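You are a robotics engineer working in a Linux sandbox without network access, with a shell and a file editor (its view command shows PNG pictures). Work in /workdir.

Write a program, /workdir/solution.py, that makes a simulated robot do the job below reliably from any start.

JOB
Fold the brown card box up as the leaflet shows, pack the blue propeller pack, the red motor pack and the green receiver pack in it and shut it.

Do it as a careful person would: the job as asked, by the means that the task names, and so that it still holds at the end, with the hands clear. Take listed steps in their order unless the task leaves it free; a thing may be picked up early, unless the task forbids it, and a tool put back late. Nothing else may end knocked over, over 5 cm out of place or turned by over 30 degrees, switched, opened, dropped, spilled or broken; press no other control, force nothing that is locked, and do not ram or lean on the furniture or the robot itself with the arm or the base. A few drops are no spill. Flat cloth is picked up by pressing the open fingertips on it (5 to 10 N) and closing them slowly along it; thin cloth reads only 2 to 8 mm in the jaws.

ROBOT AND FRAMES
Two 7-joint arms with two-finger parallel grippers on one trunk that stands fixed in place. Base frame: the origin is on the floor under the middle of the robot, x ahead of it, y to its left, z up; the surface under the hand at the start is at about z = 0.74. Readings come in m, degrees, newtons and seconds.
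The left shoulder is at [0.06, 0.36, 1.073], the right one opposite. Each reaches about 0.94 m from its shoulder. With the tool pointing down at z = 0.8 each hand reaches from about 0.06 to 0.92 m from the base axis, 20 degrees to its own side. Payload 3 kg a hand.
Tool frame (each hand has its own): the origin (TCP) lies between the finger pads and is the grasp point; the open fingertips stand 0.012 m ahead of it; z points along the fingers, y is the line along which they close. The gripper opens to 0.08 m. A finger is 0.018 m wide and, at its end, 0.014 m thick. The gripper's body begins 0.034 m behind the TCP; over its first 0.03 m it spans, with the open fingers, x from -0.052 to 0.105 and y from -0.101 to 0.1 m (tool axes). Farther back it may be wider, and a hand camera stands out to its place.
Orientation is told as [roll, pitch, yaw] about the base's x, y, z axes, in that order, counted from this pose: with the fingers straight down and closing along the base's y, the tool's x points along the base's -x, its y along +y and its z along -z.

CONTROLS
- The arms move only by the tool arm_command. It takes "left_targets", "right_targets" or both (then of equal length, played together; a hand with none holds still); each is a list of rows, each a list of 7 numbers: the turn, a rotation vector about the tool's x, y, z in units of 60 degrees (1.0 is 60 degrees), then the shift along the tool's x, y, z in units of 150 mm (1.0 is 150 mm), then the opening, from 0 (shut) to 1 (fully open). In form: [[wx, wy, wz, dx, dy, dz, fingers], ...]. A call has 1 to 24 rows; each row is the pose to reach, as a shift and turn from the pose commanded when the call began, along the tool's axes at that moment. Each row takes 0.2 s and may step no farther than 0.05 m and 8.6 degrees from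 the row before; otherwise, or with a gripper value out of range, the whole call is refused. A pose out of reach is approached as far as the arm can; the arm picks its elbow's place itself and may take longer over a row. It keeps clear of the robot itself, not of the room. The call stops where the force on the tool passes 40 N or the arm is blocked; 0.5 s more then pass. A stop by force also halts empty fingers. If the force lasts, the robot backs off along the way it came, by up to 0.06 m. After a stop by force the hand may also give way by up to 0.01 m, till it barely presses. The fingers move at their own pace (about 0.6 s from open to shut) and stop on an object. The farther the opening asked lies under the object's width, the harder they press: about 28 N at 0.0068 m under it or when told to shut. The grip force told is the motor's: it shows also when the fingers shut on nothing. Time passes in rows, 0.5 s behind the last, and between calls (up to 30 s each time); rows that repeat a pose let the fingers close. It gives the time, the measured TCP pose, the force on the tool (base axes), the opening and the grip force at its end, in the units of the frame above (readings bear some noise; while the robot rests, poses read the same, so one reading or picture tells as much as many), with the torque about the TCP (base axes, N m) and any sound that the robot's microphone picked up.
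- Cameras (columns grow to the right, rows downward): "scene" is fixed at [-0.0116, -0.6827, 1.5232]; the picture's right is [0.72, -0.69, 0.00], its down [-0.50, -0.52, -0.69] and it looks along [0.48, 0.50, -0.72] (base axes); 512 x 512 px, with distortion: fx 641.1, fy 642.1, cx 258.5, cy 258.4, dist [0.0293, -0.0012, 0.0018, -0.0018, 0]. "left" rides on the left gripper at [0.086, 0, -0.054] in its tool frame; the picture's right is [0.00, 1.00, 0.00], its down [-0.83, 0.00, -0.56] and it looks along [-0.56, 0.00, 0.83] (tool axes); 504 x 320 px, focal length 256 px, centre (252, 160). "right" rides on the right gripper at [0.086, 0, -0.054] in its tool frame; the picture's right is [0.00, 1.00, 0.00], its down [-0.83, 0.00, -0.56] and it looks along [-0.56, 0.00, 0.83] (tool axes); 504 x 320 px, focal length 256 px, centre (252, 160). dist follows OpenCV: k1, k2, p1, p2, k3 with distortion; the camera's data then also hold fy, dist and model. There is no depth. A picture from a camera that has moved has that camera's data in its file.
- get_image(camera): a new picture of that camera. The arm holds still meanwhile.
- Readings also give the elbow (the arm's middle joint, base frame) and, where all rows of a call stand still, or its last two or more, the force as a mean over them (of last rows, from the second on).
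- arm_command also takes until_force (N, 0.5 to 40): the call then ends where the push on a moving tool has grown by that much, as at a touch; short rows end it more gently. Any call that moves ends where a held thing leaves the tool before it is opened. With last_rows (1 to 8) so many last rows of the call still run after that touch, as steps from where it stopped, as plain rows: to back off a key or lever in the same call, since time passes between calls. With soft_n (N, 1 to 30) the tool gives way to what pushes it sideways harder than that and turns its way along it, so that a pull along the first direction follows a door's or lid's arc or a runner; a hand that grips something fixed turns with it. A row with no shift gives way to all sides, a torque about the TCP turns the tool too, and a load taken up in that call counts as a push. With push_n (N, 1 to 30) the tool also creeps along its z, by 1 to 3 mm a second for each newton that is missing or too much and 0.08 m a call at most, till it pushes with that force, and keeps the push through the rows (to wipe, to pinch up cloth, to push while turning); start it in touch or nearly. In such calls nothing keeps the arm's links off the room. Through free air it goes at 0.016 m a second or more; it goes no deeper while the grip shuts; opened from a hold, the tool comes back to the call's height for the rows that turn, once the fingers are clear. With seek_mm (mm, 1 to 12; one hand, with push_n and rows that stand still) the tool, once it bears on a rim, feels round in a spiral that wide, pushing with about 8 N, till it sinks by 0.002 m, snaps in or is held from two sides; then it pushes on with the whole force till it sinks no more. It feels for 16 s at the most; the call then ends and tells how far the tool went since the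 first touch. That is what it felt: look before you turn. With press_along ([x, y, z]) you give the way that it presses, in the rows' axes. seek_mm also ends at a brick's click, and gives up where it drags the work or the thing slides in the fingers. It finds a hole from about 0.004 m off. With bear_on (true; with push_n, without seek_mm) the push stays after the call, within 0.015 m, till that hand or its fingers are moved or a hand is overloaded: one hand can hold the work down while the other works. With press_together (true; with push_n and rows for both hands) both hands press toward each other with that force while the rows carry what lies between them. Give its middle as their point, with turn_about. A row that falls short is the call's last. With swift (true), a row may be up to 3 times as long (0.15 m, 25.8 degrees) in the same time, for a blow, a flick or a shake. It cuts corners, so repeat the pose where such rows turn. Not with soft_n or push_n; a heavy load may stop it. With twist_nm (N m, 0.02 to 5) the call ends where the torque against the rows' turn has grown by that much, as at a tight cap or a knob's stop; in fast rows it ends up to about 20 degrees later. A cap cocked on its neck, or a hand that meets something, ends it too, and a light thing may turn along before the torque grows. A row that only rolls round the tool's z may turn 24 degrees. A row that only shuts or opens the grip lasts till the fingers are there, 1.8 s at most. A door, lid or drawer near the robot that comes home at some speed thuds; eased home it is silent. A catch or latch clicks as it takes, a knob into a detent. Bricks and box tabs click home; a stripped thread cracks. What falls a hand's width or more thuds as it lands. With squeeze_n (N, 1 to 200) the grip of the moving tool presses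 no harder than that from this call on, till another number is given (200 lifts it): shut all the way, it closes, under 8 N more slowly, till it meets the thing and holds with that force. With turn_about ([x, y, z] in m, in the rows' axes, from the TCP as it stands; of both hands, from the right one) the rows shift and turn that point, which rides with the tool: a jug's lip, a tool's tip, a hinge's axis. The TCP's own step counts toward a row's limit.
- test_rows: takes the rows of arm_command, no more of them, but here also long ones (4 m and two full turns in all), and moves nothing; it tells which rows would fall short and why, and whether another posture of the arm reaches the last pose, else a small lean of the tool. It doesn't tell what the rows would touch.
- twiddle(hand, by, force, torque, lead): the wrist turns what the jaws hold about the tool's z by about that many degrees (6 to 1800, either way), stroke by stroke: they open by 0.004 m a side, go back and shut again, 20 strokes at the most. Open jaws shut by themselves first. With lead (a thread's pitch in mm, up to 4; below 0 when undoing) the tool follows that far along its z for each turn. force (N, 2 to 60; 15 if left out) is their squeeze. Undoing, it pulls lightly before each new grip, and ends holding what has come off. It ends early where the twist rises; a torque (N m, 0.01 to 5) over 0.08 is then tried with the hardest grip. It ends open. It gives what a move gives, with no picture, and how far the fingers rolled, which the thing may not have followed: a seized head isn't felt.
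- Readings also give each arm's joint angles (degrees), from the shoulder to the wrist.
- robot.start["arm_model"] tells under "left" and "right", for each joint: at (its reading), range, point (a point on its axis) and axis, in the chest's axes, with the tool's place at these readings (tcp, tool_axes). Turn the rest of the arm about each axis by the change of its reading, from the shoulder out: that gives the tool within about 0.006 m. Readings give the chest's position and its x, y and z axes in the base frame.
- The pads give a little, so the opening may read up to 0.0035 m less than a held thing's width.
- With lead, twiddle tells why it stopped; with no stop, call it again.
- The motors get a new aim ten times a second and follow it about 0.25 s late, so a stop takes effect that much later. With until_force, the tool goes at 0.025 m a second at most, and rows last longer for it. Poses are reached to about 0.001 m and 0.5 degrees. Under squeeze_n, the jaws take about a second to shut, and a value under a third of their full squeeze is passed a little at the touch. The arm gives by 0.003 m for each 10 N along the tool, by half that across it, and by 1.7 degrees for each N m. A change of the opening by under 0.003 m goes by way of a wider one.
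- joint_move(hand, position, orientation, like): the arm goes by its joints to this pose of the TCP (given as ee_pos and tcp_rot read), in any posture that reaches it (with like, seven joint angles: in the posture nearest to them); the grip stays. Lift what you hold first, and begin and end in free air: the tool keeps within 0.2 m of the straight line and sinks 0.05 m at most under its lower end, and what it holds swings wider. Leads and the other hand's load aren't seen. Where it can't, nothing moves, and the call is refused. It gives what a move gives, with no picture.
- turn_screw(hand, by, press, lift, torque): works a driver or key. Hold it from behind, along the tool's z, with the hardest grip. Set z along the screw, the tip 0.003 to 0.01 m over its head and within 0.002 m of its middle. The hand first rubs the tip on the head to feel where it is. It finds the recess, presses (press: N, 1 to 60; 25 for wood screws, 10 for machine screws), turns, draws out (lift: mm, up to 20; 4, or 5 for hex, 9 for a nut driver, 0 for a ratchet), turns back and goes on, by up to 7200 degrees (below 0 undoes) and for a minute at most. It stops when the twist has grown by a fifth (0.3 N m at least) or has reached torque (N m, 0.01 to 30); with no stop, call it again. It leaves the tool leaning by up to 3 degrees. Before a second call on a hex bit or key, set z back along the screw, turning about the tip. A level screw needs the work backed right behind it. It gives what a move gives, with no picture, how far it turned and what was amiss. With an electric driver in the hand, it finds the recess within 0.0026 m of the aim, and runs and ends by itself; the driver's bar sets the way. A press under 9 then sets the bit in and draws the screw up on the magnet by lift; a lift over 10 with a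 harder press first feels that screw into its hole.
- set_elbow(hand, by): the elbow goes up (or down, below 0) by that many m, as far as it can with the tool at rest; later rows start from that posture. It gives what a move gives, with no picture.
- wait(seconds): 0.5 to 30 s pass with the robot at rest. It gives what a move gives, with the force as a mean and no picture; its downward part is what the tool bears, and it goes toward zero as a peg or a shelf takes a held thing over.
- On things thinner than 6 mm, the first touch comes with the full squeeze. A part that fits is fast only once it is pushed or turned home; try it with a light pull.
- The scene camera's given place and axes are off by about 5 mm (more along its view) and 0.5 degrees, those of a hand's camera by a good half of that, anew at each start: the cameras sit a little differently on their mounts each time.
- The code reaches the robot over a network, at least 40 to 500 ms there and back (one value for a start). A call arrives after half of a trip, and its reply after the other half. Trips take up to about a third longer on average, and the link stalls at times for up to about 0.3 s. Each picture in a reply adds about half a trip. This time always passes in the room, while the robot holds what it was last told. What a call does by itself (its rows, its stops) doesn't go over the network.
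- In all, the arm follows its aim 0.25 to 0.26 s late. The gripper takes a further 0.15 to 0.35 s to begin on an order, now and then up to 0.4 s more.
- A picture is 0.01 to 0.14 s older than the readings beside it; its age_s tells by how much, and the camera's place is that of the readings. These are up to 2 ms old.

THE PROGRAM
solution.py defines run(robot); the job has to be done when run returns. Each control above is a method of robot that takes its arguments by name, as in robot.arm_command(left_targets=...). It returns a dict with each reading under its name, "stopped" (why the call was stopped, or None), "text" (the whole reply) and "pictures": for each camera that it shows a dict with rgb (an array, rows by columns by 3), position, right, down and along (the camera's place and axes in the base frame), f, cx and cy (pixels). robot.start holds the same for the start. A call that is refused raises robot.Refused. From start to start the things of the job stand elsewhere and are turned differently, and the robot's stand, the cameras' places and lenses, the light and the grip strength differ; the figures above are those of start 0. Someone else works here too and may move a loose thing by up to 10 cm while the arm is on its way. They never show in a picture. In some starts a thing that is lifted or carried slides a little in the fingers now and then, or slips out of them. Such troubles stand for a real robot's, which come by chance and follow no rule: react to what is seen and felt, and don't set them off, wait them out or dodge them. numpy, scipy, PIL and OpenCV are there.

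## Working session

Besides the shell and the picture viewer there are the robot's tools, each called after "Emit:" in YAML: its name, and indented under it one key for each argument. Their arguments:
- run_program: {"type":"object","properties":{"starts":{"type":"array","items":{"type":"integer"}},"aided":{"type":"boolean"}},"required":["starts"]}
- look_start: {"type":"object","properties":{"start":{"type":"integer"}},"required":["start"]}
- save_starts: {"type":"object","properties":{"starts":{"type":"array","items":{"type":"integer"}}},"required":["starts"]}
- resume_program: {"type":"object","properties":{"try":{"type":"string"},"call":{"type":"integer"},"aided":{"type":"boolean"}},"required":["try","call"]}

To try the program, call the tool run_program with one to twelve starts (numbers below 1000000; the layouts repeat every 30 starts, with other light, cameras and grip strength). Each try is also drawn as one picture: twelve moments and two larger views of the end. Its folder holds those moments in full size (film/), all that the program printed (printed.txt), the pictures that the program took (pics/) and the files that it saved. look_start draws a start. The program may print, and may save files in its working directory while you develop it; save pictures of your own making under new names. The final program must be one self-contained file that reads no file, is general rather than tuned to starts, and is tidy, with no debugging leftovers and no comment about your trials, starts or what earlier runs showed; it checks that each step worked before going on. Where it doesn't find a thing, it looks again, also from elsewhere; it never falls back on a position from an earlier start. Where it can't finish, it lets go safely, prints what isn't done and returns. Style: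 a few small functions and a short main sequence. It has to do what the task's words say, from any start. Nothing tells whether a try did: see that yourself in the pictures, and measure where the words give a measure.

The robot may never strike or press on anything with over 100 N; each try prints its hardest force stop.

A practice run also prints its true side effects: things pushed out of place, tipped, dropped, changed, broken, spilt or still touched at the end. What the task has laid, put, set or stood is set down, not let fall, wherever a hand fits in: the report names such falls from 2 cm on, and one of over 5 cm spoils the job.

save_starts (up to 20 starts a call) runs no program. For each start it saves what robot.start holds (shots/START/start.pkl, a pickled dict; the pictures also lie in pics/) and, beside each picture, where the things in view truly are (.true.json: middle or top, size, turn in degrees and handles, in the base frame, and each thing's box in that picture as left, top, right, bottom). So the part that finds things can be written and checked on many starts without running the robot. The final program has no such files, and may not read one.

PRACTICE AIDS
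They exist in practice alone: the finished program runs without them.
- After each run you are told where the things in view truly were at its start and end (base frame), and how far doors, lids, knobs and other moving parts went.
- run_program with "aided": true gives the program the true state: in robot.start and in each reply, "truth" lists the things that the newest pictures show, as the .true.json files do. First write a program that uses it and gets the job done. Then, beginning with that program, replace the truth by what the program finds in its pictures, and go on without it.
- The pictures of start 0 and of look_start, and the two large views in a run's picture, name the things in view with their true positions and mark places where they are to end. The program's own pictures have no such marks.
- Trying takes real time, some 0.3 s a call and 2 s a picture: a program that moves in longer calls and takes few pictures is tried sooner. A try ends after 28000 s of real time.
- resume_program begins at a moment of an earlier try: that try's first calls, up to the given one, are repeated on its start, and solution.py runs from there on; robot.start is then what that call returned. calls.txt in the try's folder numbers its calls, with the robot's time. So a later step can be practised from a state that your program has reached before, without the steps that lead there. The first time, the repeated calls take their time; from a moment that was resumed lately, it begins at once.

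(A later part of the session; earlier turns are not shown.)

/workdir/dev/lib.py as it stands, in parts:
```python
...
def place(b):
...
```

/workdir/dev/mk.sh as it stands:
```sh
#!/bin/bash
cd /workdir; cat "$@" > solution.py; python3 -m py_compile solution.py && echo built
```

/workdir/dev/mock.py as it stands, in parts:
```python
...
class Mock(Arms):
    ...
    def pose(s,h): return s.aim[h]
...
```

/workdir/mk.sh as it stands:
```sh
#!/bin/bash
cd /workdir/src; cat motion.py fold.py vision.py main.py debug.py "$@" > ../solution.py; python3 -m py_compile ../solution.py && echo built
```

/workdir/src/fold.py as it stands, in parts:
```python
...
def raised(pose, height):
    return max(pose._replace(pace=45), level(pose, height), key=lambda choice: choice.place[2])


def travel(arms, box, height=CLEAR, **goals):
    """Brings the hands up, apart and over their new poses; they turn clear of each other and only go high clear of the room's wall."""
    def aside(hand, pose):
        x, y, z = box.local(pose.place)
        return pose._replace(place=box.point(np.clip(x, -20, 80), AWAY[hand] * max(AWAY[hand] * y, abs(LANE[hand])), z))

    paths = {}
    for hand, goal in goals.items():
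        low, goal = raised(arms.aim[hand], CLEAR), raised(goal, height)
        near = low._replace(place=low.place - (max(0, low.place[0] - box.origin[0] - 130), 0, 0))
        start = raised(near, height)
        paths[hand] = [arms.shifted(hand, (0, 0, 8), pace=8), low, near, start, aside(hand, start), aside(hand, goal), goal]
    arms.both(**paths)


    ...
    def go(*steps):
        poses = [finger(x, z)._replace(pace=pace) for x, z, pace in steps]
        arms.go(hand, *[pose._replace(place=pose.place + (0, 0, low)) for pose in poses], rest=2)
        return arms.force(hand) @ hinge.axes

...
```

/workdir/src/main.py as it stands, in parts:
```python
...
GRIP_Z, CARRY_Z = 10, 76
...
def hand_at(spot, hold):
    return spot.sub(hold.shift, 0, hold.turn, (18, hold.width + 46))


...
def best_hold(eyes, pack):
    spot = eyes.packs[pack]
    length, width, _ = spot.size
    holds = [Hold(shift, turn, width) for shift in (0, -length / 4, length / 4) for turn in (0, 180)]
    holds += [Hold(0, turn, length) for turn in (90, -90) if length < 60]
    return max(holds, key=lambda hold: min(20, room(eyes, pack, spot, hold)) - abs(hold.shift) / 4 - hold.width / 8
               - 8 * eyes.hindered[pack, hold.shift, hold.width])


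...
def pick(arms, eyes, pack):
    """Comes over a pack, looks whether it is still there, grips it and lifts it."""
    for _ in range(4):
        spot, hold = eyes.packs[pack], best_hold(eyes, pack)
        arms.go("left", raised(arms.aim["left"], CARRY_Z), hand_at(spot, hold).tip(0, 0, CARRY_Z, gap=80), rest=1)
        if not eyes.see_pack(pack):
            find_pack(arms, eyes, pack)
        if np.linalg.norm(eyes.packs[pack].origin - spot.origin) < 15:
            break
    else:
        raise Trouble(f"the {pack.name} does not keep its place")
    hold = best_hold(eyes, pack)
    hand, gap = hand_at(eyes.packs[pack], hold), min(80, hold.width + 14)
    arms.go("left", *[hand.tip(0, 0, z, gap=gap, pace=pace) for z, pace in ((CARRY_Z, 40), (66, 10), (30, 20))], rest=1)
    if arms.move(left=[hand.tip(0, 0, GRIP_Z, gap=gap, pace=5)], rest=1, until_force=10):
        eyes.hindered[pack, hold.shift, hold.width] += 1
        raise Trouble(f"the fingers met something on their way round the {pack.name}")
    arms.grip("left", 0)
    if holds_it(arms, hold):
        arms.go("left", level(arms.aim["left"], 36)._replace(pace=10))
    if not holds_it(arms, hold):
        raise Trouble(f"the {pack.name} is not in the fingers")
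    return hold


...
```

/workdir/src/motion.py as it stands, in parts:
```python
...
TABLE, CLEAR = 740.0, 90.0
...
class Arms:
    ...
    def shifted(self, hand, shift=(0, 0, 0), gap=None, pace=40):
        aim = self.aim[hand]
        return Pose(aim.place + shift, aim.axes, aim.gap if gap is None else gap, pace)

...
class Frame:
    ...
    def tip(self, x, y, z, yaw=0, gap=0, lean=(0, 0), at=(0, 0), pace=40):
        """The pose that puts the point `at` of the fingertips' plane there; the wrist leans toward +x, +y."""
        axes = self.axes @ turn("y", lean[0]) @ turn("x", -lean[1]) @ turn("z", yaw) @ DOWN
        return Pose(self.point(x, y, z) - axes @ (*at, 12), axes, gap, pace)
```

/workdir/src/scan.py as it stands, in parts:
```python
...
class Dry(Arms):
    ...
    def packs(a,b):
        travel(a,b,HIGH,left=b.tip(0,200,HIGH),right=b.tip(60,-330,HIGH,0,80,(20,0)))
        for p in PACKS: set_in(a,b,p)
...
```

```bash
cd /workdir; python3 - <<'E'
def sub(f,a,b):
    s=open(f).read(); assert s.count(a)==1,(f,a,s.count(a)); open(f,'w').write(s.replace(a,b))
N,F='src/main.py','src/fold.py'
sub(F,'''def travel(arms, box, height=CLEAR, **goals):
    """Brings the hands up, apart and over their new poses; they turn clear of each other and only go high clear of the room's wall."""''','''def drawn_in(box, pose):
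    """The pose brought toward the robot till the wrist may rise without meeting the shelf over the table's back."""
    return pose._replace(place=pose.place - (max(0, pose.place[0] - box.origin[0] - 130), 0, 0))


def travel(arms, box, height=CLEAR, **goals):
    """Brings the hands up, apart and over their new poses, so that they only turn where they are clear of each other."""''')
sub(F,'''        near = low._replace(place=low.place - (max(0, low.place[0] - box.origin[0] - 130), 0, 0))
        start = raised(near, height)
        paths[hand] = [arms.shifted(hand, (0, 0, 8), pace=8), low, near, start, aside(hand, start), aside(hand, goal), goal]
''','''        start = raised(drawn_in(box, low), height)
        paths[hand] = [arms.shifted(hand, (0, 0, 8), pace=8), low, drawn_in(box, low), start, aside(hand, start), aside(hand, goal), goal]
''')
sub(N,'''        spot, hold = eyes.packs[pack], best_hold(eyes, pack)
        arms.go("left", raised(arms.aim["left"], CARRY_Z), hand_at(spot, hold).tip(0, 0, CARRY_Z, gap=80), rest=1)
''','''        spot = eyes.packs[pack]
        over = hand_at(spot, best_hold(eyes, pack)).tip(0, 0, CARRY_Z, gap=80)
        arms.go("left", raised(arms.aim["left"], CARRY_Z), drawn_in(eyes.box, over), over, rest=1)
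''')
E
python3 dev/mock.py -k 12 15 2>&1 | sed 's/\.0//g; s/  */ /g' | cut -c1-200 | tail -n +3; ./mk.sh
```

```text
lock_front arms 17@12:l6-l6 BAD[12, 15]2
start_wing/crack_across arms 17@12:l6-l6 BAD[12, 15]2
lift_lid arms 10@12:l5-l7 BAD[12, 15]2
raise_back arms 16@12:l6-hand BAD[12, 15]2
shut/tuck_flap arms 12@12:hand-plug BAD[12, 15]2
built
```

Emit:
run_program:
  starts: [9,23,15,13,1,8,11,2,10,12,14,16]
  aided: true

```text
start 9: the program ran to its end; ended at 429 s after 176 calls; force stops 1, the hardest at 40 N; side effects: none; picture: runs/103_start9/film.png
truly, at the start (base frame, m): brown card box middle [0.502, -0.188, 0.741], turned -177.0 degrees; blue propeller pack middle [0.666, 0.072, 0.749], turned 75.0 degrees; brown card box inside top [0.502, -0.19, 0.743], turned -177.0 degrees; red motor pack middle [0.398, 0.059, 0.75], turned 99.0 degrees; green receiver pack middle [0.561, 0.085, 0.748], turned -19.0 degrees; box leaflet middle [0.749, -0.27, 0.873], turned -90.0 degrees; brown card box left back ear middle [0.605, -0.294, 0.741], turned to 0.0 degrees (shut 90.0, open 0.0); brown card box back wall middle [0.508, -0.3, 0.741], turned to -0.0 degrees (shut 90.0, open 0.0); brown card box left side middle [0.599, -0.183, 0.741], turned to -0.0 degrees (shut 90.0, open 0.0); brown card box left lid wing middle [0.601, -0.405, 0.741], turned to 0.0 degrees (shut 90.0, open 0.0); brown card box inner wall middle [0.492, -0.019, 0.741], turned to 0.0 degrees (shut 90.0, open 0.0); brown card box lid middle [0.515, -0.407, 0.741], turned to 0.0 degrees (shut 90.0, open 0.0); label carton middle [0.783, -0.325, 1.249], turned -94.0 degrees; brown card box wall top middle [0.494, -0.047, 0.741], turned to -0.0 degrees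 (shut 90.0, open 0.0); brown card box left front ear middle [0.592, -0.07, 0.741], turned to -0.0 degrees (shut 90.0, open 0.0); brown card box front wall middle [0.495, -0.076, 0.741], turned to -0.0 degrees (shut 90.0, open 0.0)
truly, at the end (base frame, m): brown card box middle [0.466, -0.177, 0.741], turned 177.0 degrees; blue propeller pack middle [0.666, 0.072, 0.749], turned 75.0 degrees; brown card box inside top [0.466, -0.179, 0.743], turned 177.0 degrees; red motor pack middle [0.606, 0.003, 0.762], turned -22.0 degrees; green receiver pack middle [0.561, 0.085, 0.748], turned -19.0 degrees; brown card box inner wall middle [0.471, -0.08, 0.799], turned to 58.2 degrees (shut 90.0, open 0.0); brown card box wall top middle [0.472, -0.057, 0.784], turned to 44.0 degrees (shut 90.0, open 0.0); brown card box left front ear middle [0.526, -0.095, 0.777], turned to 86.2 degrees (shut 90.0, open 0.0); brown card box front wall middle [0.471, -0.074, 0.761], turned to 49.1 degrees (shut 90.0, open 0.0); brown card box right front ear middle [0.415, -0.09, 0.777], turned to 87.1 degrees (shut 90.0, open 0.0); brown card box lid middle [0.456, -0.396, 0.742], turned to -0.0 degrees (shut 90.0, open 0.0); brown card box left side middle [0.548, -0.181, 0.765], turned to 65.0 degrees (shut 90.0, open 0.0); brown card box left lid wing middle [0.543, -0.403, 0.742], turned to 0.3 degrees (shut 90.0, open 0.0); brown card box left back ear middle [0.519, -0.263, 0.777], turned to 90.3 degrees (shut 90.0, open 0.0); brown card box back wall middle [0.461, -0.289, 0.742], turned to 0.0 degrees (shut 90.0, open 0.0); brown card box right side middle [0.384, -0.173, 0.765], turned to 66.2 degrees (shut 90.0, open 0.0)
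truly, parts that move: brown card box left back ear turns from 90 (shut) to 0 (open) degrees: 0 at the start, 0 to 166.9 on the way, 90.3 at the end; brown card box back wall turns from 90 (shut) to 0 (open) degrees: -0 at the start, -0.5 to 0.3 on the way, 0 at the end; brown card box left side turns from 90 (shut) to 0 (open) degrees: -0 at the start, -0 to 123.9 on the way, 65 at the end; brown card box left lid wing turns from 90 (shut) to 0 (open) degrees: 0 at the start, 0 to 0.3 on the way, 0.3 at the end; brown card box inner wall turns from 90 (shut) to 0 (open) degrees: 0 at the start, 0 to 109.9 on the way, 58.2 at the end; brown card box lid turns from 90 (shut) to 0 (open) degrees: 0 at the start, -0.3 to 0.4 on the way, -0 at the end; brown card box wall top turns from 90 (shut) to 0 (open) degrees: -0 at the start, -0.2 to 94.9 on the way, 44 at the end; brown card box left front ear turns from 90 (shut) to 0 (open) degrees: -0 at the start, -0 to 165.4 on the way, 86.2 at the end

start 23: the program ran to its end; ended at 606 s after 263 calls; force stops 9, the hardest at 49 N; side effects: none; picture: runs/103_start23/film.png
truly, at the start (base frame, m): brown card box middle [0.401, -0.066, 0.741], turned -174.0 degrees; blue propeller pack middle [0.322, 0.223, 0.749], turned -163.0 degrees; brown card box inside top [0.402, -0.068, 0.743], turned -174.0 degrees; red motor pack middle [0.407, 0.179, 0.75], turned -102.0 degrees; green receiver pack middle [0.475, 0.204, 0.748], turned 76.0 degrees; light switch middle [0.736, 0.26, 1.15], turned to 9.0 degrees (shut -9.0, open 9.0); brown card box left side middle [0.498, -0.055, 0.741], turned to -0.0 degrees (shut 90.0, open 0.0); brown card box right side middle [0.305, -0.077,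 0.741], turned to -0.0 degrees (shut 90.0, open 0.0); brown card box front wall middle [0.389, 0.045, 0.741], turned to -0.0 degrees (shut 90.0, open 0.0); box leaflet middle [0.649, -0.12, 0.873], turned -90.0 degrees; brown card box back wall middle [0.414, -0.178, 0.741], turned to -0.0 degrees (shut 90.0, open 0.0); brown card box wall top middle [0.386, 0.074, 0.741], turned to -0.0 degrees (shut 90.0, open 0.0); brown card box left front ear middle [0.485, 0.056, 0.741], turned to -0.0 degrees (shut 90.0, open 0.0); brown card box left back ear middle [0.51, -0.167, 0.741], turned to 0.0 degrees (shut 90.0, open 0.0); brown card box right front ear middle [0.292, 0.035, 0.741], turned to -0.0 degrees (shut 90.0, open 0.0); brown card box right back ear middle [0.317, -0.188, 0.741], turned to 0.0 degrees (shut 90.0, open 0.0)
truly, at the end (base frame, m): brown card box middle [0.372, 0.025, 0.742], turned 178.0 degrees; blue propeller pack middle [0.322, 0.223, 0.749], turned -163.0 degrees; brown card box inside top [0.372, 0.023, 0.743], turned 178.0 degrees; red motor pack middle [0.409, 0.236, 0.75], turned -101.0 degrees; green receiver pack middle [0.475, 0.204, 0.748], turned 76.0 degrees; brown card box inner wall middle [0.375, 0.129, 0.795], turned to 64.5 degrees (shut 90.0, open 0.0); brown card box wall top middle [0.376, 0.15, 0.779], turned to 43.1 degrees (shut 90.0, open 0.0); brown card box left front ear middle [0.431, 0.106, 0.777], turned to 89.9 degrees (shut 90.0, open 0.0); brown card box right front ear middle [0.318, 0.11, 0.777], turned to 89.9 degrees (shut 90.0, open 0.0); brown card box front wall middle [0.375, 0.131, 0.759], turned to 41.7 degrees (shut 90.0, open 0.0); brown card box left lid wing middle [0.431, -0.2, 0.761],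 turned to 89.5 degrees (shut 90.0, open 0.0); brown card box left back ear middle [0.426, -0.061, 0.777], turned to 88.6 degrees (shut 90.0, open 0.0); brown card box right lid wing middle [0.297, -0.195, 0.761], turned to 89.8 degrees (shut 90.0, open 0.0); brown card box lid middle [0.364, -0.194, 0.741], turned to 0.1 degrees (shut 90.0, open 0.0); brown card box right back ear middle [0.312, -0.053, 0.777], turned to 95.9 degrees (shut 90.0, open 0.0); brown card box left side middle [0.454, 0.022, 0.765], turned to 64.5 degrees (shut 90.0, open 0.0)
truly, parts that move: light switch turns from -9 (shut) to 9 (open) degrees: 9 at the start, 9 to 9 on the way, 9 at the end; brown card box left side turns from 90 (shut) to 0 (open) degrees: -0 at the start, -0 to 126.5 on the way, 64.5 at the end; brown card box right side turns from 90 (shut) to 0 (open) degrees: -0 at the start, -0.1 to 124.5 on the way, 63.6 at the end; brown card box front wall turns from 90 (shut) to 0 (open) degrees: -0 at the start, -0.4 to 98.3 on the way, 41.7 at the end; brown card box back wall turns from 90 (shut) to 0 (open) degrees: -0 at the start, -0.9 to 0.6 on the way, -0 at the end; brown card box wall top turns from 90 (shut) to 0 (open) degrees: -0 at the start, -0.1 to 78.6 on the way, 43.1 at the end; brown card box left front ear turns from 90 (shut) to 0 (open) degrees: -0 at the start, -0 to 164.5 on the way, 89.9 at the end; brown card box left back ear turns from 90 (shut) to 0 (open) degrees: 0 at the start, 0 to 165.4 on the way, 88.6 at the end

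start 15: the program ran to its end; ended at 572 s after 256 calls; force stops 1, the hardest at 40 N; side effects: none; picture: runs/103_start15/film.png
truly, at the start (base frame, m): brown card box middle [0.385, -0.247, 0.741], turned 173.0 degrees; blue propeller pack middle [0.318, 0.078, 0.749], turned 40.0 degrees; brown card box inside top [0.385, -0.249, 0.743], turned 173.0 degrees; red motor pack middle [0.305, -0.019, 0.75], turned 68.0 degrees; green receiver pack middle [0.414, 0.064, 0.748], turned -136.0 degrees; brown card box left side middle [0.481, -0.258, 0.741], turned to -0.0 degrees (shut 90.0, open 0.0); brown card box front wall middle [0.398, -0.136, 0.741], turned to -0.0 degrees (shut 90.0, open 0.0); brown card box back wall middle [0.372, -0.359, 0.741], turned to -0.0 degrees (shut 90.0, open 0.0); brown card box left front ear middle [0.494, -0.147, 0.741], turned to -0.0 degrees (shut 90.0, open 0.0); box leaflet middle [0.649, -0.27, 0.873], turned -90.0 degrees; brown card box right side middle [0.288, -0.236, 0.741], turned to -0.0 degrees (shut 90.0, open 0.0); brown card box left back ear middle [0.469, -0.369, 0.741], turned to 0.0 degrees (shut 90.0, open 0.0); brown card box wall top middle [0.401, -0.107, 0.741], turned to -0.0 degrees (shut 90.0, open 0.0); brown card box right front ear middle [0.301, -0.125, 0.741], turned to -0.0 degrees (shut 90.0, open 0.0); brown card box inner wall middle [0.404, -0.079, 0.741], turned to 0.0 degrees (shut 90.0, open 0.0); brown card box right back ear middle [0.276, -0.347, 0.741], turned to 0.0 degrees (shut 90.0, open 0.0)
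truly, at the end (base frame, m): brown card box middle [0.365, -0.076, 0.741], turned 179.0 degrees; blue propeller pack middle [0.533, 0.013, 0.749], turned -90.0 degrees; brown card box inside top [0.365, -0.078, 0.743], turned 179.0 degrees; red motor pack middle [0.602, 0.072, 0.75], turned 90.0 degrees; brown card box inner wall middle [0.367, 0.022, 0.8], turned to 63.1 degrees (shut 90.0, open 0.0); brown card box wall top middle [0.368, 0.044, 0.784], turned to 36.4 degrees (shut 90.0, open 0.0); brown card box left front ear middle [0.423, 0.008, 0.777], turned to 85.6 degrees (shut 90.0, open 0.0); brown card box front wall middle [0.367, 0.027, 0.761], turned to 49.7 degrees (shut 90.0, open 0.0); brown card box right front ear middle [0.311, 0.01, 0.777], turned to 86.4 degrees (shut 90.0, open 0.0); brown card box lid middle [0.361, -0.295, 0.742], turned to -0.0 degrees (shut 90.0, open 0.0); brown card box left back ear middle [0.421, -0.167, 0.776], turned to 77.5 degrees (shut 90.0, open 0.0); brown card box left side middle [0.448, -0.078, 0.765], turned to 64.7 degrees (shut 90.0, open 0.0); brown card box left lid wing middle [0.448, -0.3, 0.742], turned to 0.3 degrees (shut 90.0, open 0.0); brown card box back wall middle [0.363, -0.188, 0.742], turned to 0.0 degrees (shut 90.0, open 0.0); brown card box right back ear middle [0.307, -0.163, 0.776], turned to 80.7 degrees (shut 90.0, open 0.0); brown card box right side middle [0.283, -0.075, 0.765], turned to 65.3 degrees (shut 90.0, open 0.0)
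truly, parts that move: brown card box left side turns from 90 (shut) to 0 (open) degrees: -0 at the start, -0 to 126.9 on the way, 64.7 at the end; brown card box front wall turns from 90 (shut) to 0 (open) degrees: -0 at the start, -0.2 to 95.5 on the way, 49.7 at the end; brown card box back wall turns from 90 (shut) to 0 (open) degrees: -0 at the start, -0.4 to 0.5 on the way, 0 at the end; brown card box left front ear turns from 90 (shut) to 0 (open) degrees: -0 at the start, -0 to 166.1 on the way, 85.6 at the end; brown card box right side turns from 90 (shut) to 0 (open) degrees: -0 at the start, -0 to 128.5 on the way, 65.3 at the end; brown card box left back ear turns from 90 (shut) to 0 (open) degrees: 0 at the start, 0 to 166.3 on the way, 77.5 at the end; brown card box wall top turns from 90 (shut) to 0 (open) degrees: -0 at the start, -0.1 to 71.3 on the way, 36.4 at the end; brown card box right front ear turns from 90 (shut) to 0 (open) degrees: -0 at the start, -0 to 166.2 on the way, 86.4 at the end

start 13: the program ran to its end; ended at 655 s after 308 calls; force stops 0; side effects: none; picture: runs/103_start13/film.png
truly, at the start (base frame, m): brown card box middle [0.396, -0.158, 0.741], turned 173.0 degrees; blue propeller pack middle [0.332, 0.1, 0.749], turned -175.0 degrees; brown card box inside top [0.396, -0.16, 0.743], turned 173.0 degrees; red motor pack middle [0.425, 0.094, 0.75], turned 38.0 degrees; green receiver pack middle [0.537, 0.042, 0.748], turned 158.0 degrees; brown card box back wall middle [0.381, -0.269, 0.741], turned to -0.0 degrees (shut 90.0, open 0.0); brown card box left back ear middle [0.478, -0.281, 0.741], turned to 0.0 degrees (shut 90.0, open 0.0); brown card box left side middle [0.492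, -0.171, 0.741], turned to -0.0 degrees (shut 90.0, open 0.0); brown card box right back ear middle [0.285, -0.256, 0.741], turned to 0.0 degrees (shut 90.0, open 0.0); box leaflet middle [0.649, -0.22, 0.873], turned -90.0 degrees; brown card box lid middle [0.368, -0.375, 0.741], turned to 0.0 degrees (shut 90.0, open 0.0); brown card box left lid wing middle [0.453, -0.39, 0.741], turned to 0.0 degrees (shut 90.0, open 0.0); brown card box right side middle [0.3, -0.145, 0.741], turned to -0.0 degrees (shut 90.0, open 0.0); brown card box right lid wing middle [0.281, -0.367, 0.741], turned to 0.0 degrees (shut 90.0, open 0.0); brown card box left front ear middle [0.507, -0.059, 0.741], turned to -0.0 degrees (shut 90.0, open 0.0); brown card box inner wall middle [0.418, 0.01, 0.741], turned to 0.0 degrees (shut 90.0, open 0.0)
truly, at the end (base frame, m): brown card box middle [0.371, 0.016, 0.741], turned 178.0 degrees; blue propeller pack middle [0.523, 0.124, 0.749], turned 90.0 degrees; brown card box inside top [0.37, 0.014, 0.743], turned 178.0 degrees; green receiver pack middle [0.564, 0.027, 0.748], turned 157.0 degrees; brown card box wall top middle [0.374, 0.1, 0.793], turned to 85.5 degrees (shut 90.0, open 0.0); brown card box front wall middle [0.374, 0.103, 0.767], turned to 89.5 degrees (shut 90.0, open 0.0); brown card box inner wall middle [0.373, 0.096, 0.768], turned to 93.7 degrees (shut 90.0, open 0.0); brown card box left lid wing middle [0.431, -0.209, 0.761], turned to 86.4 degrees (shut 90.0, open 0.0); brown card box lid middle [0.363, -0.203, 0.742], turned to -0.3 degrees (shut 90.0, open 0.0); brown card box left back ear middle [0.41, -0.068, 0.767], turned to 91.7 degrees (shut 90.0, open 0.0); brown card box left side middle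 [0.442, 0.014, 0.767], turned to 90.7 degrees (shut 90.0, open 0.0); brown card box back wall middle [0.366, -0.096, 0.742], turned to 0.3 degrees (shut 90.0, open 0.0); brown card box right back ear middle [0.325, -0.066, 0.767], turned to 88.1 degrees (shut 90.0, open 0.0); brown card box right side middle [0.299, 0.019, 0.767], turned to 90.7 degrees (shut 90.0, open 0.0); brown card box right lid wing middle [0.277, -0.203, 0.75], turned to 23.6 degrees (shut 90.0, open 0.0); brown card box lid flap middle [0.359, -0.305, 0.742], turned to 0.1 degrees (shut 90.0, open 0.0)
truly, parts that move: brown card box back wall turns from 90 (shut) to 0 (open) degrees: -0 at the start, -0.6 to 0.4 on the way, 0.3 at the end; brown card box left back ear turns from 90 (shut) to 0 (open) degrees: 0 at the start, 0 to 168 on the way, 91.7 at the end; brown card box left side turns from 90 (shut) to 0 (open) degrees: -0 at the start, -0 to 124 on the way, 90.7 at the end; brown card box right back ear turns from 90 (shut) to 0 (open) degrees: 0 at the start, 0 to 168.4 on the way, 88.1 at the end; brown card box lid turns from 90 (shut) to 0 (open) degrees: 0 at the start, -0.3 to 0.5 on the way, -0.3 at the end; brown card box left lid wing turns from 90 (shut) to 0 (open) degrees: 0 at the start, 0 to 168.2 on the way, 86.4 at the end; brown card box right side turns from 90 (shut) to 0 (open) degrees: -0 at the start, -0.1 to 125.3 on the way, 90.7 at the end; brown card box right lid wing turns from 90 (shut) to 0 (open) degrees: 0 at the start, 0 to 52.1 on the way, 23.6 at the end

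start 1: the program ran to its end; ended at 452 s after 216 calls; force stops 0; side effects: none; picture: runs/103_start1/film.png
truly, at the start (base frame, m): brown card box middle [0.411, -0.218, 0.741], turned 171.0 degrees; blue propeller pack middle [0.533, 0.011, 0.749], turned -88.0 degrees; brown card box inside top [0.41, -0.22, 0.743], turned 171.0 degrees; red motor pack middle [0.621, 0.11, 0.75], turned 74.0 degrees; green receiver pack middle [0.472, 0.065, 0.748], turned -75.0 degrees; light switch middle [0.786, 0.16, 1.15], turned to 9.0 degrees (shut -9.0, open 9.0); bearing carton middle [0.733, -0.012, 1.243], turned -87.0 degrees; box leaflet middle [0.699, -0.22, 0.873], turned -90.0 degrees; label carton middle [0.733, -0.275, 1.249], turned -94.0 degrees; lens carton middle [0.733, -0.191, 1.247], turned -89.0 degrees; brown card box left side middle [0.506, -0.234, 0.741], turned to -0.0 degrees (shut 90.0, open 0.0); skid carton middle [0.733, -0.103, 1.255], turned -92.0 degrees; lamp strip carton middle [0.733, -0.367, 1.262], turned -87.0 degrees; brown card box left back ear middle [0.488, -0.344, 0.741], turned to 0.0 degrees (shut 90.0, open 0.0); brown card box left front ear middle [0.524, -0.123, 0.741], turned to -0.0 degrees (shut 90.0, open 0.0); brown card box back wall middle [0.392, -0.329, 0.741], turned to -0.0 degrees (shut 90.0, open 0.0)
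truly, at the end (base frame, m): brown card box middle [0.409, -0.212, 0.742], turned 178.0 degrees; blue propeller pack middle [0.554, 0.108, 0.749], turned -90.0 degrees; brown card box inside top [0.409, -0.214, 0.743], turned 178.0 degrees; green receiver pack middle [0.484, 0.112, 0.748], turned -90.0 degrees; brown card box inner wall middle [0.413, -0.116, 0.8], turned to 66.9 degrees (shut 90.0, open 0.0); brown card box wall top middle [0.414, -0.093, 0.785], turned to 34.5 degrees (shut 90.0, open 0.0); brown card box left front ear middle [0.468, -0.129, 0.777], turned to 85.1 degrees (shut 90.0, open 0.0); brown card box front wall middle [0.413, -0.11, 0.761], turned to 51.0 degrees (shut 90.0, open 0.0); brown card box right front ear middle [0.357, -0.125, 0.777], turned to 85.2 degrees (shut 90.0, open 0.0); brown card box left back ear middle [0.462, -0.298, 0.777], turned to 90.4 degrees (shut 90.0, open 0.0); brown card box lid middle [0.4, -0.431, 0.741], turned to 0.0 degrees (shut 90.0, open 0.0); brown card box left lid wing middle [0.487, -0.438, 0.742], turned to 0.3 degrees (shut 90.0, open 0.0); brown card box left side middle [0.491, -0.216, 0.765], turned to 65.6 degrees (shut 90.0, open 0.0); brown card box back wall middle [0.405, -0.325, 0.741], turned to -0.0 degrees (shut 90.0, open 0.0); brown card box right back ear middle [0.35, -0.293, 0.777], turned to 90.8 degrees (shut 90.0, open 0.0); brown card box right side middle [0.327, -0.209, 0.765], turned to 65.5 degrees (shut 90.0, open 0.0)
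truly, parts that move: light switch turns from -9 (shut) to 9 (open) degrees: 9 at the start, 9 to 9 on the way, 9 at the end; brown card box left side turns from 90 (shut) to 0 (open) degrees: -0 at the start, -0 to 124.1 on the way, 65.6 at the end; brown card box left back ear turns from 90 (shut) to 0 (open) degrees: 0 at the start, 0 to 168.1 on the way, 90.4 at the end; brown card box left front ear turns from 90 (shut) to 0 (open) degrees: -0 at the start, -0 to 167 on the way, 85.1 at the end; brown card box back wall turns from 90 (shut) to 0 (open) degrees: -0 at the start, -0.4 to 0.5 on the way, -0 at the end; brown card box right back ear turns from 90 (shut) to 0 (open) degrees: 0 at the start, 0 to 166.9 on the way, 90.8 at the end; brown card box right side turns from 90 (shut) to 0 (open) degrees: -0 at the start, -0.1 to 129.3 on the way, 65.5 at the end; brown card box inner wall turns from 90 (shut) to 0 (open) degrees: 0 at the start, 0 to 124.8 on the way, 66.9 at the end

start 8: the program ran to its end; ended at 844 s after 371 calls; force stops 4, the hardest at 55 N; side effects: none; picture: runs/103_start8/film.png
truly, at the start (base frame, m): brown card box middle [0.467, -0.104, 0.741], turned -175.0 degrees; blue propeller pack middle [0.387, 0.23, 0.749], turned 150.0 degrees; brown card box inside top [0.467, -0.106, 0.743], turned -175.0 degrees; red motor pack middle [0.593, 0.15, 0.75], turned -180.0 degrees; green receiver pack middle [0.478, 0.168, 0.748], turned 114.0 degrees; box leaflet middle [0.699, -0.12, 0.873], turned -90.0 degrees; lamp strip carton middle [0.733, -0.267, 1.262], turned -87.0 degrees; connector carton middle [0.733, -0.357, 1.24], turned -92.0 degrees; brown card box left back ear middle [0.573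, -0.207, 0.741], turned to 0.0 degrees (shut 90.0, open 0.0); brown card box left side middle [0.564, -0.096, 0.741], turned to -0.0 degrees (shut 90.0, open 0.0); brown card box back wall middle [0.477, -0.216, 0.741], turned to -0.0 degrees (shut 90.0, open 0.0); brown card box left lid wing middle [0.572, -0.318, 0.741], turned to 0.0 degrees (shut 90.0, open 0.0); brown card box lid middle [0.486, -0.322, 0.741], turned to 0.0 degrees (shut 90.0, open 0.0); brown card box left front ear middle [0.555, 0.016, 0.741], turned to -0.0 degrees (shut 90.0, open 0.0); brown card box right back ear middle [0.38, -0.223, 0.741], turned to 0.0 degrees (shut 90.0, open 0.0); brown card box front wall middle [0.458, 0.008, 0.741], turned to -0.0 degrees (shut 90.0, open 0.0)
truly, at the end (base frame, m): brown card box middle [0.44, 0.151, 0.741], turned 176.0 degrees; blue propeller pack middle [0.438, 0.107, 0.752], turned 176.0 degrees; brown card box inside top [0.44, 0.15, 0.743], turned 176.0 degrees; red motor pack middle [0.476, 0.173, 0.753], turned -94.0 degrees; green receiver pack middle [0.416, 0.176, 0.751], turned 176.0 degrees; brown card box lid flap middle [0.427, -0.042, 0.921], turned to 65.2 degrees (shut 90.0, open 0.0); brown card box lid middle [0.428, -0.019, 0.832], turned to 44.7 degrees (shut 90.0, open 0.0); brown card box left lid wing middle [0.498, -0.007, 0.843], turned to 85.2 degrees (shut 90.0, open 0.0); brown card box right lid wing middle [0.361, 0.002, 0.843], turned to 85.3 degrees (shut 90.0, open 0.0); brown card box wall top middle [0.445, 0.235, 0.792], turned to 91.6 degrees (shut 90.0, open 0.0); brown card box left side middle [0.511, 0.146, 0.767], turned to 89.3 degrees (shut 90.0, open 0.0); brown card box right side middle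 [0.368, 0.156, 0.767], turned to 89.3 degrees (shut 90.0, open 0.0); brown card box left back ear middle [0.477, 0.066, 0.767], turned to 90.4 degrees (shut 90.0, open 0.0); brown card box right back ear middle [0.391, 0.071, 0.767], turned to 90.7 degrees (shut 90.0, open 0.0); brown card box inner wall middle [0.445, 0.231, 0.767], turned to 87.6 degrees (shut 90.0, open 0.0); brown card box front wall middle [0.445, 0.238, 0.767], turned to 89.4 degrees (shut 90.0, open 0.0)
truly, parts that move: brown card box left back ear turns from 90 (shut) to 0 (open) degrees: 0 at the start, 0 to 168.9 on the way, 90.4 at the end; brown card box left side turns from 90 (shut) to 0 (open) degrees: -0 at the start, -0 to 123.6 on the way, 89.3 at the end; brown card box back wall turns from 90 (shut) to 0 (open) degrees: -0 at the start, -1.1 to 90.5 on the way, 14.4 at the end; brown card box left lid wing turns from 90 (shut) to 0 (open) degrees: 0 at the start, 0 to 172 on the way, 85.2 at the end; brown card box lid turns from 90 (shut) to 0 (open) degrees: 0 at the start, -1.4 to 87.9 on the way, 44.7 at the end; brown card box left front ear turns from 90 (shut) to 0 (open) degrees: -0 at the start, -0 to 166.8 on the way, 89.6 at the end; brown card box right back ear turns from 90 (shut) to 0 (open) degrees: 0 at the start, 0 to 165.9 on the way, 90.7 at the end; brown card box front wall turns from 90 (shut) to 0 (open) degrees: -0 at the start, -0.4 to 97.5 on the way, 89.4 at the end

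start 11: the program ran to its end; ended at 412 s after 160 calls; force stops 0; side effects: none; picture: runs/103_start11/film.png
truly, at the start (base frame, m): brown card box middle [0.471, -0.012, 0.741], turned 173.0 degrees; blue propeller pack middle [0.431, 0.246, 0.749], turned 149.0 degrees; brown card box inside top [0.471, -0.013, 0.743], turned 173.0 degrees; red motor pack middle [0.523, 0.285, 0.75], turned -91.0 degrees; green receiver pack middle [0.609, 0.233, 0.748], turned -31.0 degrees; brown card box back wall middle [0.457, -0.123, 0.741], turned to -0.0 degrees (shut 90.0, open 0.0); brown card box left side middle [0.567, -0.023, 0.741], turned to -0.0 degrees (shut 90.0, open 0.0); brown card box left back ear middle [0.554, -0.134, 0.741], turned to 0.0 degrees (shut 90.0, open 0.0); brown card box right side middle [0.374, 0.0, 0.741], turned to -0.0 degrees (shut 90.0, open 0.0); brown card box right back ear middle [0.361, -0.111, 0.741], turned to 0.0 degrees (shut 90.0, open 0.0); brown card box front wall middle [0.484, 0.1, 0.741], turned to -0.0 degrees (shut 90.0, open 0.0); brown card box lid middle [0.444, -0.229, 0.741], turned to 0.0 degrees (shut 90.0, open 0.0); brown card box left front ear middle [0.581, 0.088, 0.741], turned to -0.0 degrees (shut 90.0, open 0.0); box leaflet middle [0.749, -0.07, 0.873], turned -90.0 degrees; brown card box wall top middle [0.488, 0.128, 0.741], turned to -0.0 degrees (shut 90.0, open 0.0); brown card box left lid wing middle [0.53, -0.243, 0.741], turned to 0.0 degrees (shut 90.0, open 0.0)
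truly, at the end (base frame, m): brown card box middle [0.465, -0.011, 0.741], turned 178.0 degrees; blue propeller pack middle [0.431, 0.246, 0.749], turned 149.0 degrees; brown card box inside top [0.465, -0.013, 0.743], turned 178.0 degrees; red motor pack middle [0.523, 0.285, 0.75], turned -91.0 degrees; green receiver pack middle [0.609, 0.233, 0.748], turned -31.0 degrees; brown card box inner wall middle [0.468, 0.086, 0.799], turned to 57.1 degrees (shut 90.0, open 0.0); brown card box wall top middle [0.469, 0.109, 0.783], turned to 45.6 degrees (shut 90.0, open 0.0); brown card box left front ear middle [0.523, 0.073, 0.777], turned to 85.5 degrees (shut 90.0, open 0.0); brown card box front wall middle [0.468, 0.092, 0.761], turned to 48.9 degrees (shut 90.0, open 0.0); brown card box right front ear middle [0.413, 0.076, 0.777], turned to 86.4 degrees (shut 90.0, open 0.0); brown card box lid middle [0.459, -0.23, 0.742], turned to -0.1 degrees (shut 90.0, open 0.0); brown card box left side middle [0.547, -0.014, 0.765], turned to 66.6 degrees (shut 90.0, open 0.0); brown card box left lid wing middle [0.545, -0.236, 0.742], turned to 0.3 degrees (shut 90.0, open 0.0); brown card box left back ear middle [0.518, -0.097, 0.776], turned to 87.4 degrees (shut 90.0, open 0.0); brown card box back wall middle [0.462, -0.123, 0.742], turned to 0.1 degrees (shut 90.0, open 0.0); brown card box right side middle [0.383, -0.009, 0.765], turned to 65.8 degrees (shut 90.0, open 0.0)
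truly, parts that move: brown card box back wall turns from 90 (shut) to 0 (open) degrees: -0 at the start, -0.5 to 0.3 on the way, 0.1 at the end; brown card box left side turns from 90 (shut) to 0 (open) degrees: -0 at the start, -0 to 124.9 on the way, 66.6 at the end; brown card box left back ear turns from 90 (shut) to 0 (open) degrees: 0 at the start, 0 to 165.9 on the way, 87.4 at the end; brown card box right side turns from 90 (shut) to 0 (open) degrees: -0 at the start, -0.3 to 127.8 on the way, 65.8 at the end; brown card box right back ear turns from 90 (shut) to 0 (open) degrees: 0 at the start, 0 to 166.7 on the way, 93 at the end; brown card box front wall turns from 90 (shut) to 0 (open) degrees: -0 at the start, -0.6 to 94.7 on the way, 48.9 at the end; brown card box lid turns from 90 (shut) to 0 (open) degrees: 0 at the start, -0.3 to 1.3 on the way, -0.1 at the end; brown card box left front ear turns from 90 (shut) to 0 (open) degrees: -0 at the start, -0.1 to 165.3 on the way, 85.5 at the end

start 2: the program ran to its end; ended at 432 s after 166 calls; force stops 0; side effects: none; picture: runs/103_start2/film.png
truly, at the start (base frame, m): brown card box middle [0.43, 0.003, 0.741], turned 156.0 degrees; blue propeller pack middle [0.381, 0.242, 0.749], turned 68.0 degrees; brown card box inside top [0.429, 0.001, 0.743], turned 156.0 degrees; red motor pack middle [0.475, 0.25, 0.75], turned -87.0 degrees; green receiver pack middle [0.629, 0.213, 0.748], turned -129.0 degrees; brown card box left side middle [0.519, -0.036, 0.741], turned to -0.0 degrees (shut 90.0, open 0.0); brown card box left front ear middle [0.564, 0.067, 0.741], turned to -0.0 degrees (shut 90.0, open 0.0); brown card box front wall middle [0.475,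 0.105, 0.741], turned to -0.0 degrees (shut 90.0, open 0.0); box leaflet middle [0.699, -0.07, 0.873], turned -90.0 degrees; brown card box left back ear middle [0.474, -0.139, 0.741], turned to 0.0 degrees (shut 90.0, open 0.0); brown card box back wall middle [0.385, -0.1, 0.741], turned to -0.0 degrees (shut 90.0, open 0.0); brown card box wall top middle [0.486, 0.132, 0.741], turned to -0.0 degrees (shut 90.0, open 0.0); brown card box right side middle [0.341, 0.042, 0.741], turned to -0.0 degrees (shut 90.0, open 0.0); brown card box inner wall middle [0.498, 0.158, 0.741], turned to -0.0 degrees (shut 90.0, open 0.0); brown card box right front ear middle [0.386, 0.145, 0.741], turned to -0.0 degrees (shut 90.0, open 0.0); brown card box right back ear middle [0.296, -0.061, 0.741], turned to 0.0 degrees (shut 90.0, open 0.0)
truly, at the end (base frame, m): brown card box middle [0.417, 0.003, 0.741], turned 177.0 degrees; blue propeller pack middle [0.381, 0.242, 0.749], turned 68.0 degrees; brown card box inside top [0.417, 0.001, 0.743], turned 177.0 degrees; red motor pack middle [0.475, 0.25, 0.75], turned -87.0 degrees; green receiver pack middle [0.629, 0.213, 0.748], turned -129.0 degrees; brown card box inner wall middle [0.422, 0.101, 0.799], turned to 62.1 degrees (shut 90.0, open 0.0); brown card box left front ear middle [0.477, 0.086, 0.777], turned to 85.7 degrees (shut 90.0, open 0.0); brown card box wall top middle [0.423, 0.123, 0.784], turned to 40.5 degrees (shut 90.0, open 0.0); brown card box right front ear middle [0.366, 0.091, 0.777], turned to 86.0 degrees (shut 90.0, open 0.0); brown card box front wall middle [0.422, 0.106, 0.761], turned to 49.2 degrees (shut 90.0, open 0.0); brown card box left side middle [0.499, -0.001, 0.765],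 turned to 65.8 degrees (shut 90.0, open 0.0); brown card box lid middle [0.406, -0.216, 0.742], turned to -0.1 degrees (shut 90.0, open 0.0); brown card box left lid wing middle [0.493, -0.224, 0.742], turned to 0.3 degrees (shut 90.0, open 0.0); brown card box right side middle [0.335, 0.007, 0.765], turned to 66.0 degrees (shut 90.0, open 0.0); brown card box left back ear middle [0.469, -0.086, 0.776], turned to 83.9 degrees (shut 90.0, open 0.0); brown card box lid flap middle [0.401, -0.318, 0.742], turned to 0.6 degrees (shut 90.0, open 0.0)
truly, parts that move: brown card box left side turns from 90 (shut) to 0 (open) degrees: -0 at the start, -0 to 125.4 on the way, 65.8 at the end; brown card box left front ear turns from 90 (shut) to 0 (open) degrees: -0 at the start, -0 to 166.5 on the way, 85.7 at the end; brown card box front wall turns from 90 (shut) to 0 (open) degrees: -0 at the start, -0.4 to 95.5 on the way, 49.2 at the end; brown card box left back ear turns from 90 (shut) to 0 (open) degrees: 0 at the start, 0 to 167.1 on the way, 83.9 at the end; brown card box back wall turns from 90 (shut) to 0 (open) degrees: -0 at the start, -0.3 to 0.4 on the way, 0.1 at the end; brown card box wall top turns from 90 (shut) to 0 (open) degrees: -0 at the start, -0.1 to 82.7 on the way, 40.5 at the end; brown card box right side turns from 90 (shut) to 0 (open) degrees: -0 at the start, -0.9 to 128.3 on the way, 66 at the end; brown card box inner wall turns from 90 (shut) to 0 (open) degrees: -0 at the start, -0 to 110.5 on the way, 62.1 at the end

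start 10: the program ran to its end; ended at 811 s after 373 calls; force stops 2, the hardest at 40 N; side effects: none; picture: runs/103_start10/film.png
truly, at the start (base frame, m): brown card box middle [0.391, -0.208, 0.741], turned -174.0 degrees; blue propeller pack middle [0.362, 0.103, 0.749], turned 23.0 degrees; brown card box inside top [0.392, -0.209, 0.743], turned -174.0 degrees; red motor pack middle [0.542, 0.076, 0.75], turned -159.0 degrees; green receiver pack middle [0.574, 0.143, 0.748], turned 0.0 degrees; box leaflet middle [0.635, -0.201, 0.873], turned -90.0 degrees; brown card box left back ear middle [0.5, -0.308, 0.741], turned to 0.0 degrees (shut 90.0, open 0.0); brown card box left side middle [0.488, -0.197, 0.741], turned to -0.0 degrees (shut 90.0, open 0.0); brown card box left lid wing middle [0.502, -0.419, 0.741], turned to 0.0 degrees (shut 90.0, open 0.0); brown card box back wall middle [0.404, -0.319, 0.741], turned to -0.0 degrees (shut 90.0, open 0.0); brown card box lid middle [0.415, -0.426, 0.741], turned to 0.0 degrees (shut 90.0, open 0.0); connector carton middle [0.683, -0.407, 1.24], turned -92.0 degrees; brown card box left front ear middle [0.475, -0.085, 0.741], turned to -0.0 degrees (shut 90.0, open 0.0); brown card box right back ear middle [0.307, -0.329, 0.741], turned to 0.0 degrees (shut 90.0, open 0.0); brown card box front wall middle [0.379, -0.096, 0.741], turned to -0.0 degrees (shut 90.0, open 0.0); brown card box right side middle [0.295, -0.218, 0.741], turned to -0.0 degrees (shut 90.0, open 0.0)
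truly, at the end (base frame, m): brown card box middle [0.355, 0.036, 0.741], turned 178.0 degrees; brown card box wall top middle [0.358, 0.12, 0.792], turned to 93.4 degrees (shut 90.0, open 0.0); brown card box lid flap middle [0.358, 0.111, 0.773], turned to 87.5 degrees (shut 90.0, open 0.0); brown card box front wall middle [0.358, 0.123, 0.767], turned to 89.5 degrees (shut 90.0, open 0.0); brown card box inner wall middle [0.358, 0.116, 0.767], turned to 85.8 degrees (shut 90.0, open 0.0); brown card box lid middle [0.355, 0.029, 0.793], turned to 92.2 degrees (shut 90.0, open 0.0); brown card box left lid wing middle [0.422, 0.03, 0.773], turned to 88.3 degrees (shut 90.0, open 0.0); brown card box left side middle [0.426, 0.033, 0.767], turned to 90.6 degrees (shut 90.0, open 0.0); brown card box back wall middle [0.351, -0.051, 0.767], turned to 87.5 degrees (shut 90.0, open 0.0); brown card box right lid wing middle [0.287, 0.035, 0.773], turned to 88.1 degrees (shut 90.0, open 0.0); brown card box right side middle [0.284, 0.039, 0.767], turned to 90.7 degrees (shut 90.0, open 0.0); box leaflet middle [0.635, -0.201, 0.873], turned -90.0 degrees
truly, parts that move: brown card box left back ear turns from 90 (shut) to 0 (open) degrees: 0 at the start, 0 to 167.6 on the way, 89.5 at the end; brown card box left side turns from 90 (shut) to 0 (open) degrees: -0 at the start, -0 to 126.3 on the way, 90.6 at the end; brown card box left lid wing turns from 90 (shut) to 0 (open) degrees: 0 at the start, 0 to 172 on the way, 88.3 at the end; brown card box back wall turns from 90 (shut) to 0 (open) degrees: -0 at the start, -0.4 to 90.5 on the way, 87.5 at the end; brown card box lid turns from 90 (shut) to 0 (open) degrees: 0 at the start, -1.4 to 92.2 on the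 way, 92.2 at the end; brown card box left front ear turns from 90 (shut) to 0 (open) degrees: -0 at the start, -0 to 167.2 on the way, 89.6 at the end; brown card box right back ear turns from 90 (shut) to 0 (open) degrees: 0 at the start, 0 to 167 on the way, 89.5 at the end; brown card box front wall turns from 90 (shut) to 0 (open) degrees: -0 at the start, -0.2 to 90.5 on the way, 89.5 at the end

start 12: the program ran to its end; ended at 594 s after 277 calls; force stops 2, the hardest at 40 N; side effects: none; picture: runs/103_start12/film.png
truly, at the start (base frame, m): brown card box middle [0.364, -0.151, 0.741], turned -167.0 degrees; blue propeller pack middle [0.595, 0.117, 0.749], turned -24.0 degrees; brown card box inside top [0.364, -0.153, 0.743], turned -167.0 degrees; red motor pack middle [0.38, 0.115, 0.75], turned 64.0 degrees; green receiver pack middle [0.476, 0.095, 0.748], turned -102.0 degrees; box leaflet middle [0.649, -0.22, 0.873], turned -90.0 degrees; brown card box left back ear middle [0.483, -0.238, 0.741], turned to 0.0 degrees (shut 90.0, open 0.0); brown card box left side middle [0.458, -0.129, 0.741], turned to -0.0 degrees (shut 90.0, open 0.0); label carton middle [0.683, -0.275, 1.249], turned -94.0 degrees; brown card box left lid wing middle [0.498, -0.349, 0.741], turned to 0.0 degrees (shut 90.0, open 0.0); brown card box back wall middle [0.389, -0.261, 0.741], turned to -0.0 degrees (shut 90.0, open 0.0); brown card box lid middle [0.413, -0.365, 0.741], turned to 0.0 degrees (shut 90.0, open 0.0); brown card box left front ear middle [0.433, -0.02, 0.741], turned to -0.0 degrees (shut 90.0, open 0.0); brown card box right back ear middle [0.294, -0.282, 0.741], turned to 0.0 degrees (shut 90.0, open 0.0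); brown card box front wall middle [0.338, -0.042, 0.741], turned to -0.0 degrees (shut 90.0, open 0.0); brown card box right side middle [0.269, -0.173, 0.741], turned to -0.0 degrees (shut 90.0, open 0.0)
truly, at the end (base frame, m): brown card box middle [0.367, 0.014, 0.741], turned 178.0 degrees; blue propeller pack middle [0.595, 0.117, 0.749], turned -24.0 degrees; brown card box inside top [0.367, 0.013, 0.743], turned 178.0 degrees; red motor pack middle [0.502, 0.141, 0.75], turned -90.0 degrees; green receiver pack middle [0.543, 0.06, 0.748], turned -90.0 degrees; brown card box wall top middle [0.369, 0.098, 0.793], turned to 81.6 degrees (shut 90.0, open 0.0); brown card box inner wall middle [0.369, 0.094, 0.768], turned to 97.5 degrees (shut 90.0, open 0.0); brown card box front wall middle [0.369, 0.101, 0.767], turned to 89.5 degrees (shut 90.0, open 0.0); brown card box left lid wing middle [0.428, -0.21, 0.761], turned to 88.9 degrees (shut 90.0, open 0.0); brown card box lid middle [0.361, -0.205, 0.742], turned to -0.3 degrees (shut 90.0, open 0.0); brown card box left back ear middle [0.407, -0.07, 0.767], turned to 89.9 degrees (shut 90.0, open 0.0); brown card box left side middle [0.438, 0.012, 0.767], turned to 90.4 degrees (shut 90.0, open 0.0); brown card box back wall middle [0.364, -0.098, 0.742], turned to 0.2 degrees (shut 90.0, open 0.0); brown card box right back ear middle [0.322, -0.069, 0.767], turned to 87.5 degrees (shut 90.0, open 0.0); brown card box right side middle [0.295, 0.016, 0.767], turned to 90.4 degrees (shut 90.0, open 0.0); brown card box right lid wing middle [0.275, -0.206, 0.749], turned to 22.2 degrees (shut 90.0, open 0.0)
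truly, parts that move: brown card box left back ear turns from 90 (shut) to 0 (open) degrees: 0 at the start, 0 to 166.8 on the way, 89.9 at the end; brown card box left side turns from 90 (shut) to 0 (open) degrees: -0 at the start, -0 to 128.4 on the way, 90.4 at the end; brown card box left lid wing turns from 90 (shut) to 0 (open) degrees: 0 at the start, 0 to 172 on the way, 88.9 at the end; brown card box back wall turns from 90 (shut) to 0 (open) degrees: -0 at the start, -0.5 to 0.6 on the way, 0.2 at the end; brown card box lid turns from 90 (shut) to 0 (open) degrees: 0 at the start, -0.5 to 0.8 on the way, -0.3 at the end; brown card box left front ear turns from 90 (shut) to 0 (open) degrees: -0 at the start, -0 to 165.7 on the way, 89.6 at the end; brown card box right back ear turns from 90 (shut) to 0 (open) degrees: 0 at the start, 0 to 168.1 on the way, 87.5 at the end; brown card box front wall turns from 90 (shut) to 0 (open) degrees: -0 at the start, -0.5 to 96.8 on the way, 89.5 at the end

start 14: the program ran to its end; ended at 705 s after 323 calls; force stops 0; side effects: none; picture: runs/103_start14/film.png
truly, at the start (base frame, m): brown card box middle [0.474, -0.212, 0.741], turned 176.0 degrees; blue propeller pack middle [0.404, 0.101, 0.749], turned -74.0 degrees; brown card box inside top [0.474, -0.214, 0.743], turned 176.0 degrees; red motor pack middle [0.505, 0.095, 0.75], turned 60.0 degrees; green receiver pack middle [0.622, 0.109, 0.748], turned -169.0 degrees; brown card box left side middle [0.571, -0.219, 0.741], turned to -0.0 degrees (shut 90.0, open 0.0); brown card box right side middle [0.377, -0.205, 0.741], turned to -0.0 degrees (shut 90.0, open 0.0); brown card box back wall middle [0.466, -0.324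, 0.741], turned to -0.0 degrees (shut 90.0, open 0.0); brown card box front wall middle [0.483, -0.1, 0.741], turned to -0.0 degrees (shut 90.0, open 0.0); brown card box left back ear middle [0.563, -0.33, 0.741], turned to 0.0 degrees (shut 90.0, open 0.0); brown card box left front ear middle [0.579, -0.107, 0.741], turned to -0.0 degrees (shut 90.0, open 0.0); brown card box wall top middle [0.485, -0.071, 0.741], turned to -0.0 degrees (shut 90.0, open 0.0); brown card box right back ear middle [0.369, -0.316, 0.741], turned to 0.0 degrees (shut 90.0, open 0.0); brown card box right front ear middle [0.386, -0.093, 0.741], turned to -0.0 degrees (shut 90.0, open 0.0); box leaflet middle [0.749, -0.22, 0.873], turned -90.0 degrees; brown card box inner wall middle [0.487, -0.043, 0.741], turned to 0.0 degrees (shut 90.0, open 0.0)
truly, at the end (base frame, m): brown card box middle [0.471, -0.08, 0.741], turned 178.0 degrees; brown card box wall top middle [0.475, 0.003, 0.793], turned to 81.5 degrees (shut 90.0, open 0.0); brown card box lid flap middle [0.474, -0.005, 0.773], turned to 87.6 degrees (shut 90.0, open 0.0); brown card box inner wall middle [0.474, 0.0, 0.768], turned to 97.6 degrees (shut 90.0, open 0.0); brown card box front wall middle [0.475, 0.007, 0.767], turned to 89.5 degrees (shut 90.0, open 0.0); brown card box lid middle [0.471, -0.087, 0.793], turned to 92.0 degrees (shut 90.0, open 0.0); brown card box left lid wing middle [0.539, -0.087, 0.773], turned to 88.0 degrees (shut 90.0, open 0.0); brown card box left side middle [0.543, -0.083, 0.767], turned to 89.2 degrees (shut 90.0, open 0.0); brown card box back wall middle [0.467, -0.168, 0.767], turned to 87.5 degrees (shut 90.0, open 0.0); brown card box right lid wing middle [0.403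, -0.081, 0.773], turned to 88.1 degrees (shut 90.0, open 0.0); brown card box right side middle [0.4, -0.077, 0.767], turned to 90.3 degrees (shut 90.0, open 0.0); box leaflet middle [0.749, -0.22, 0.873], turned -90.0 degrees
truly, parts that move: brown card box left side turns from 90 (shut) to 0 (open) degrees: -0 at the start, -0 to 124.6 on the way, 89.2 at the end; brown card box right side turns from 90 (shut) to 0 (open) degrees: -0 at the start, -0 to 127.4 on the way, 90.3 at the end; brown card box back wall turns from 90 (shut) to 0 (open) degrees: -0 at the start, -0.6 to 90.5 on the way, 87.5 at the end; brown card box front wall turns from 90 (shut) to 0 (open) degrees: -0 at the start, -0.5 to 97 on the way, 89.5 at the end; brown card box left back ear turns from 90 (shut) to 0 (open) degrees: 0 at the start, 0 to 168.8 on the way, 89.5 at the end; brown card box left front ear turns from 90 (shut) to 0 (open) degrees: -0 at the start, -0 to 167.4 on the way, 89.6 at the end; brown card box wall top turns from 90 (shut) to 0 (open) degrees: -0 at the start, -0.1 to 96.5 on the way, 81.5 at the end; brown card box right back ear turns from 90 (shut) to 0 (open) degrees: 0 at the start, 0 to 167.1 on the way, 89.5 at the end

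start 16: the program ran to its end; ended at 545 s after 225 calls; force stops 5, the hardest at 45 N; side effects: none; picture: runs/103_start16/film.png
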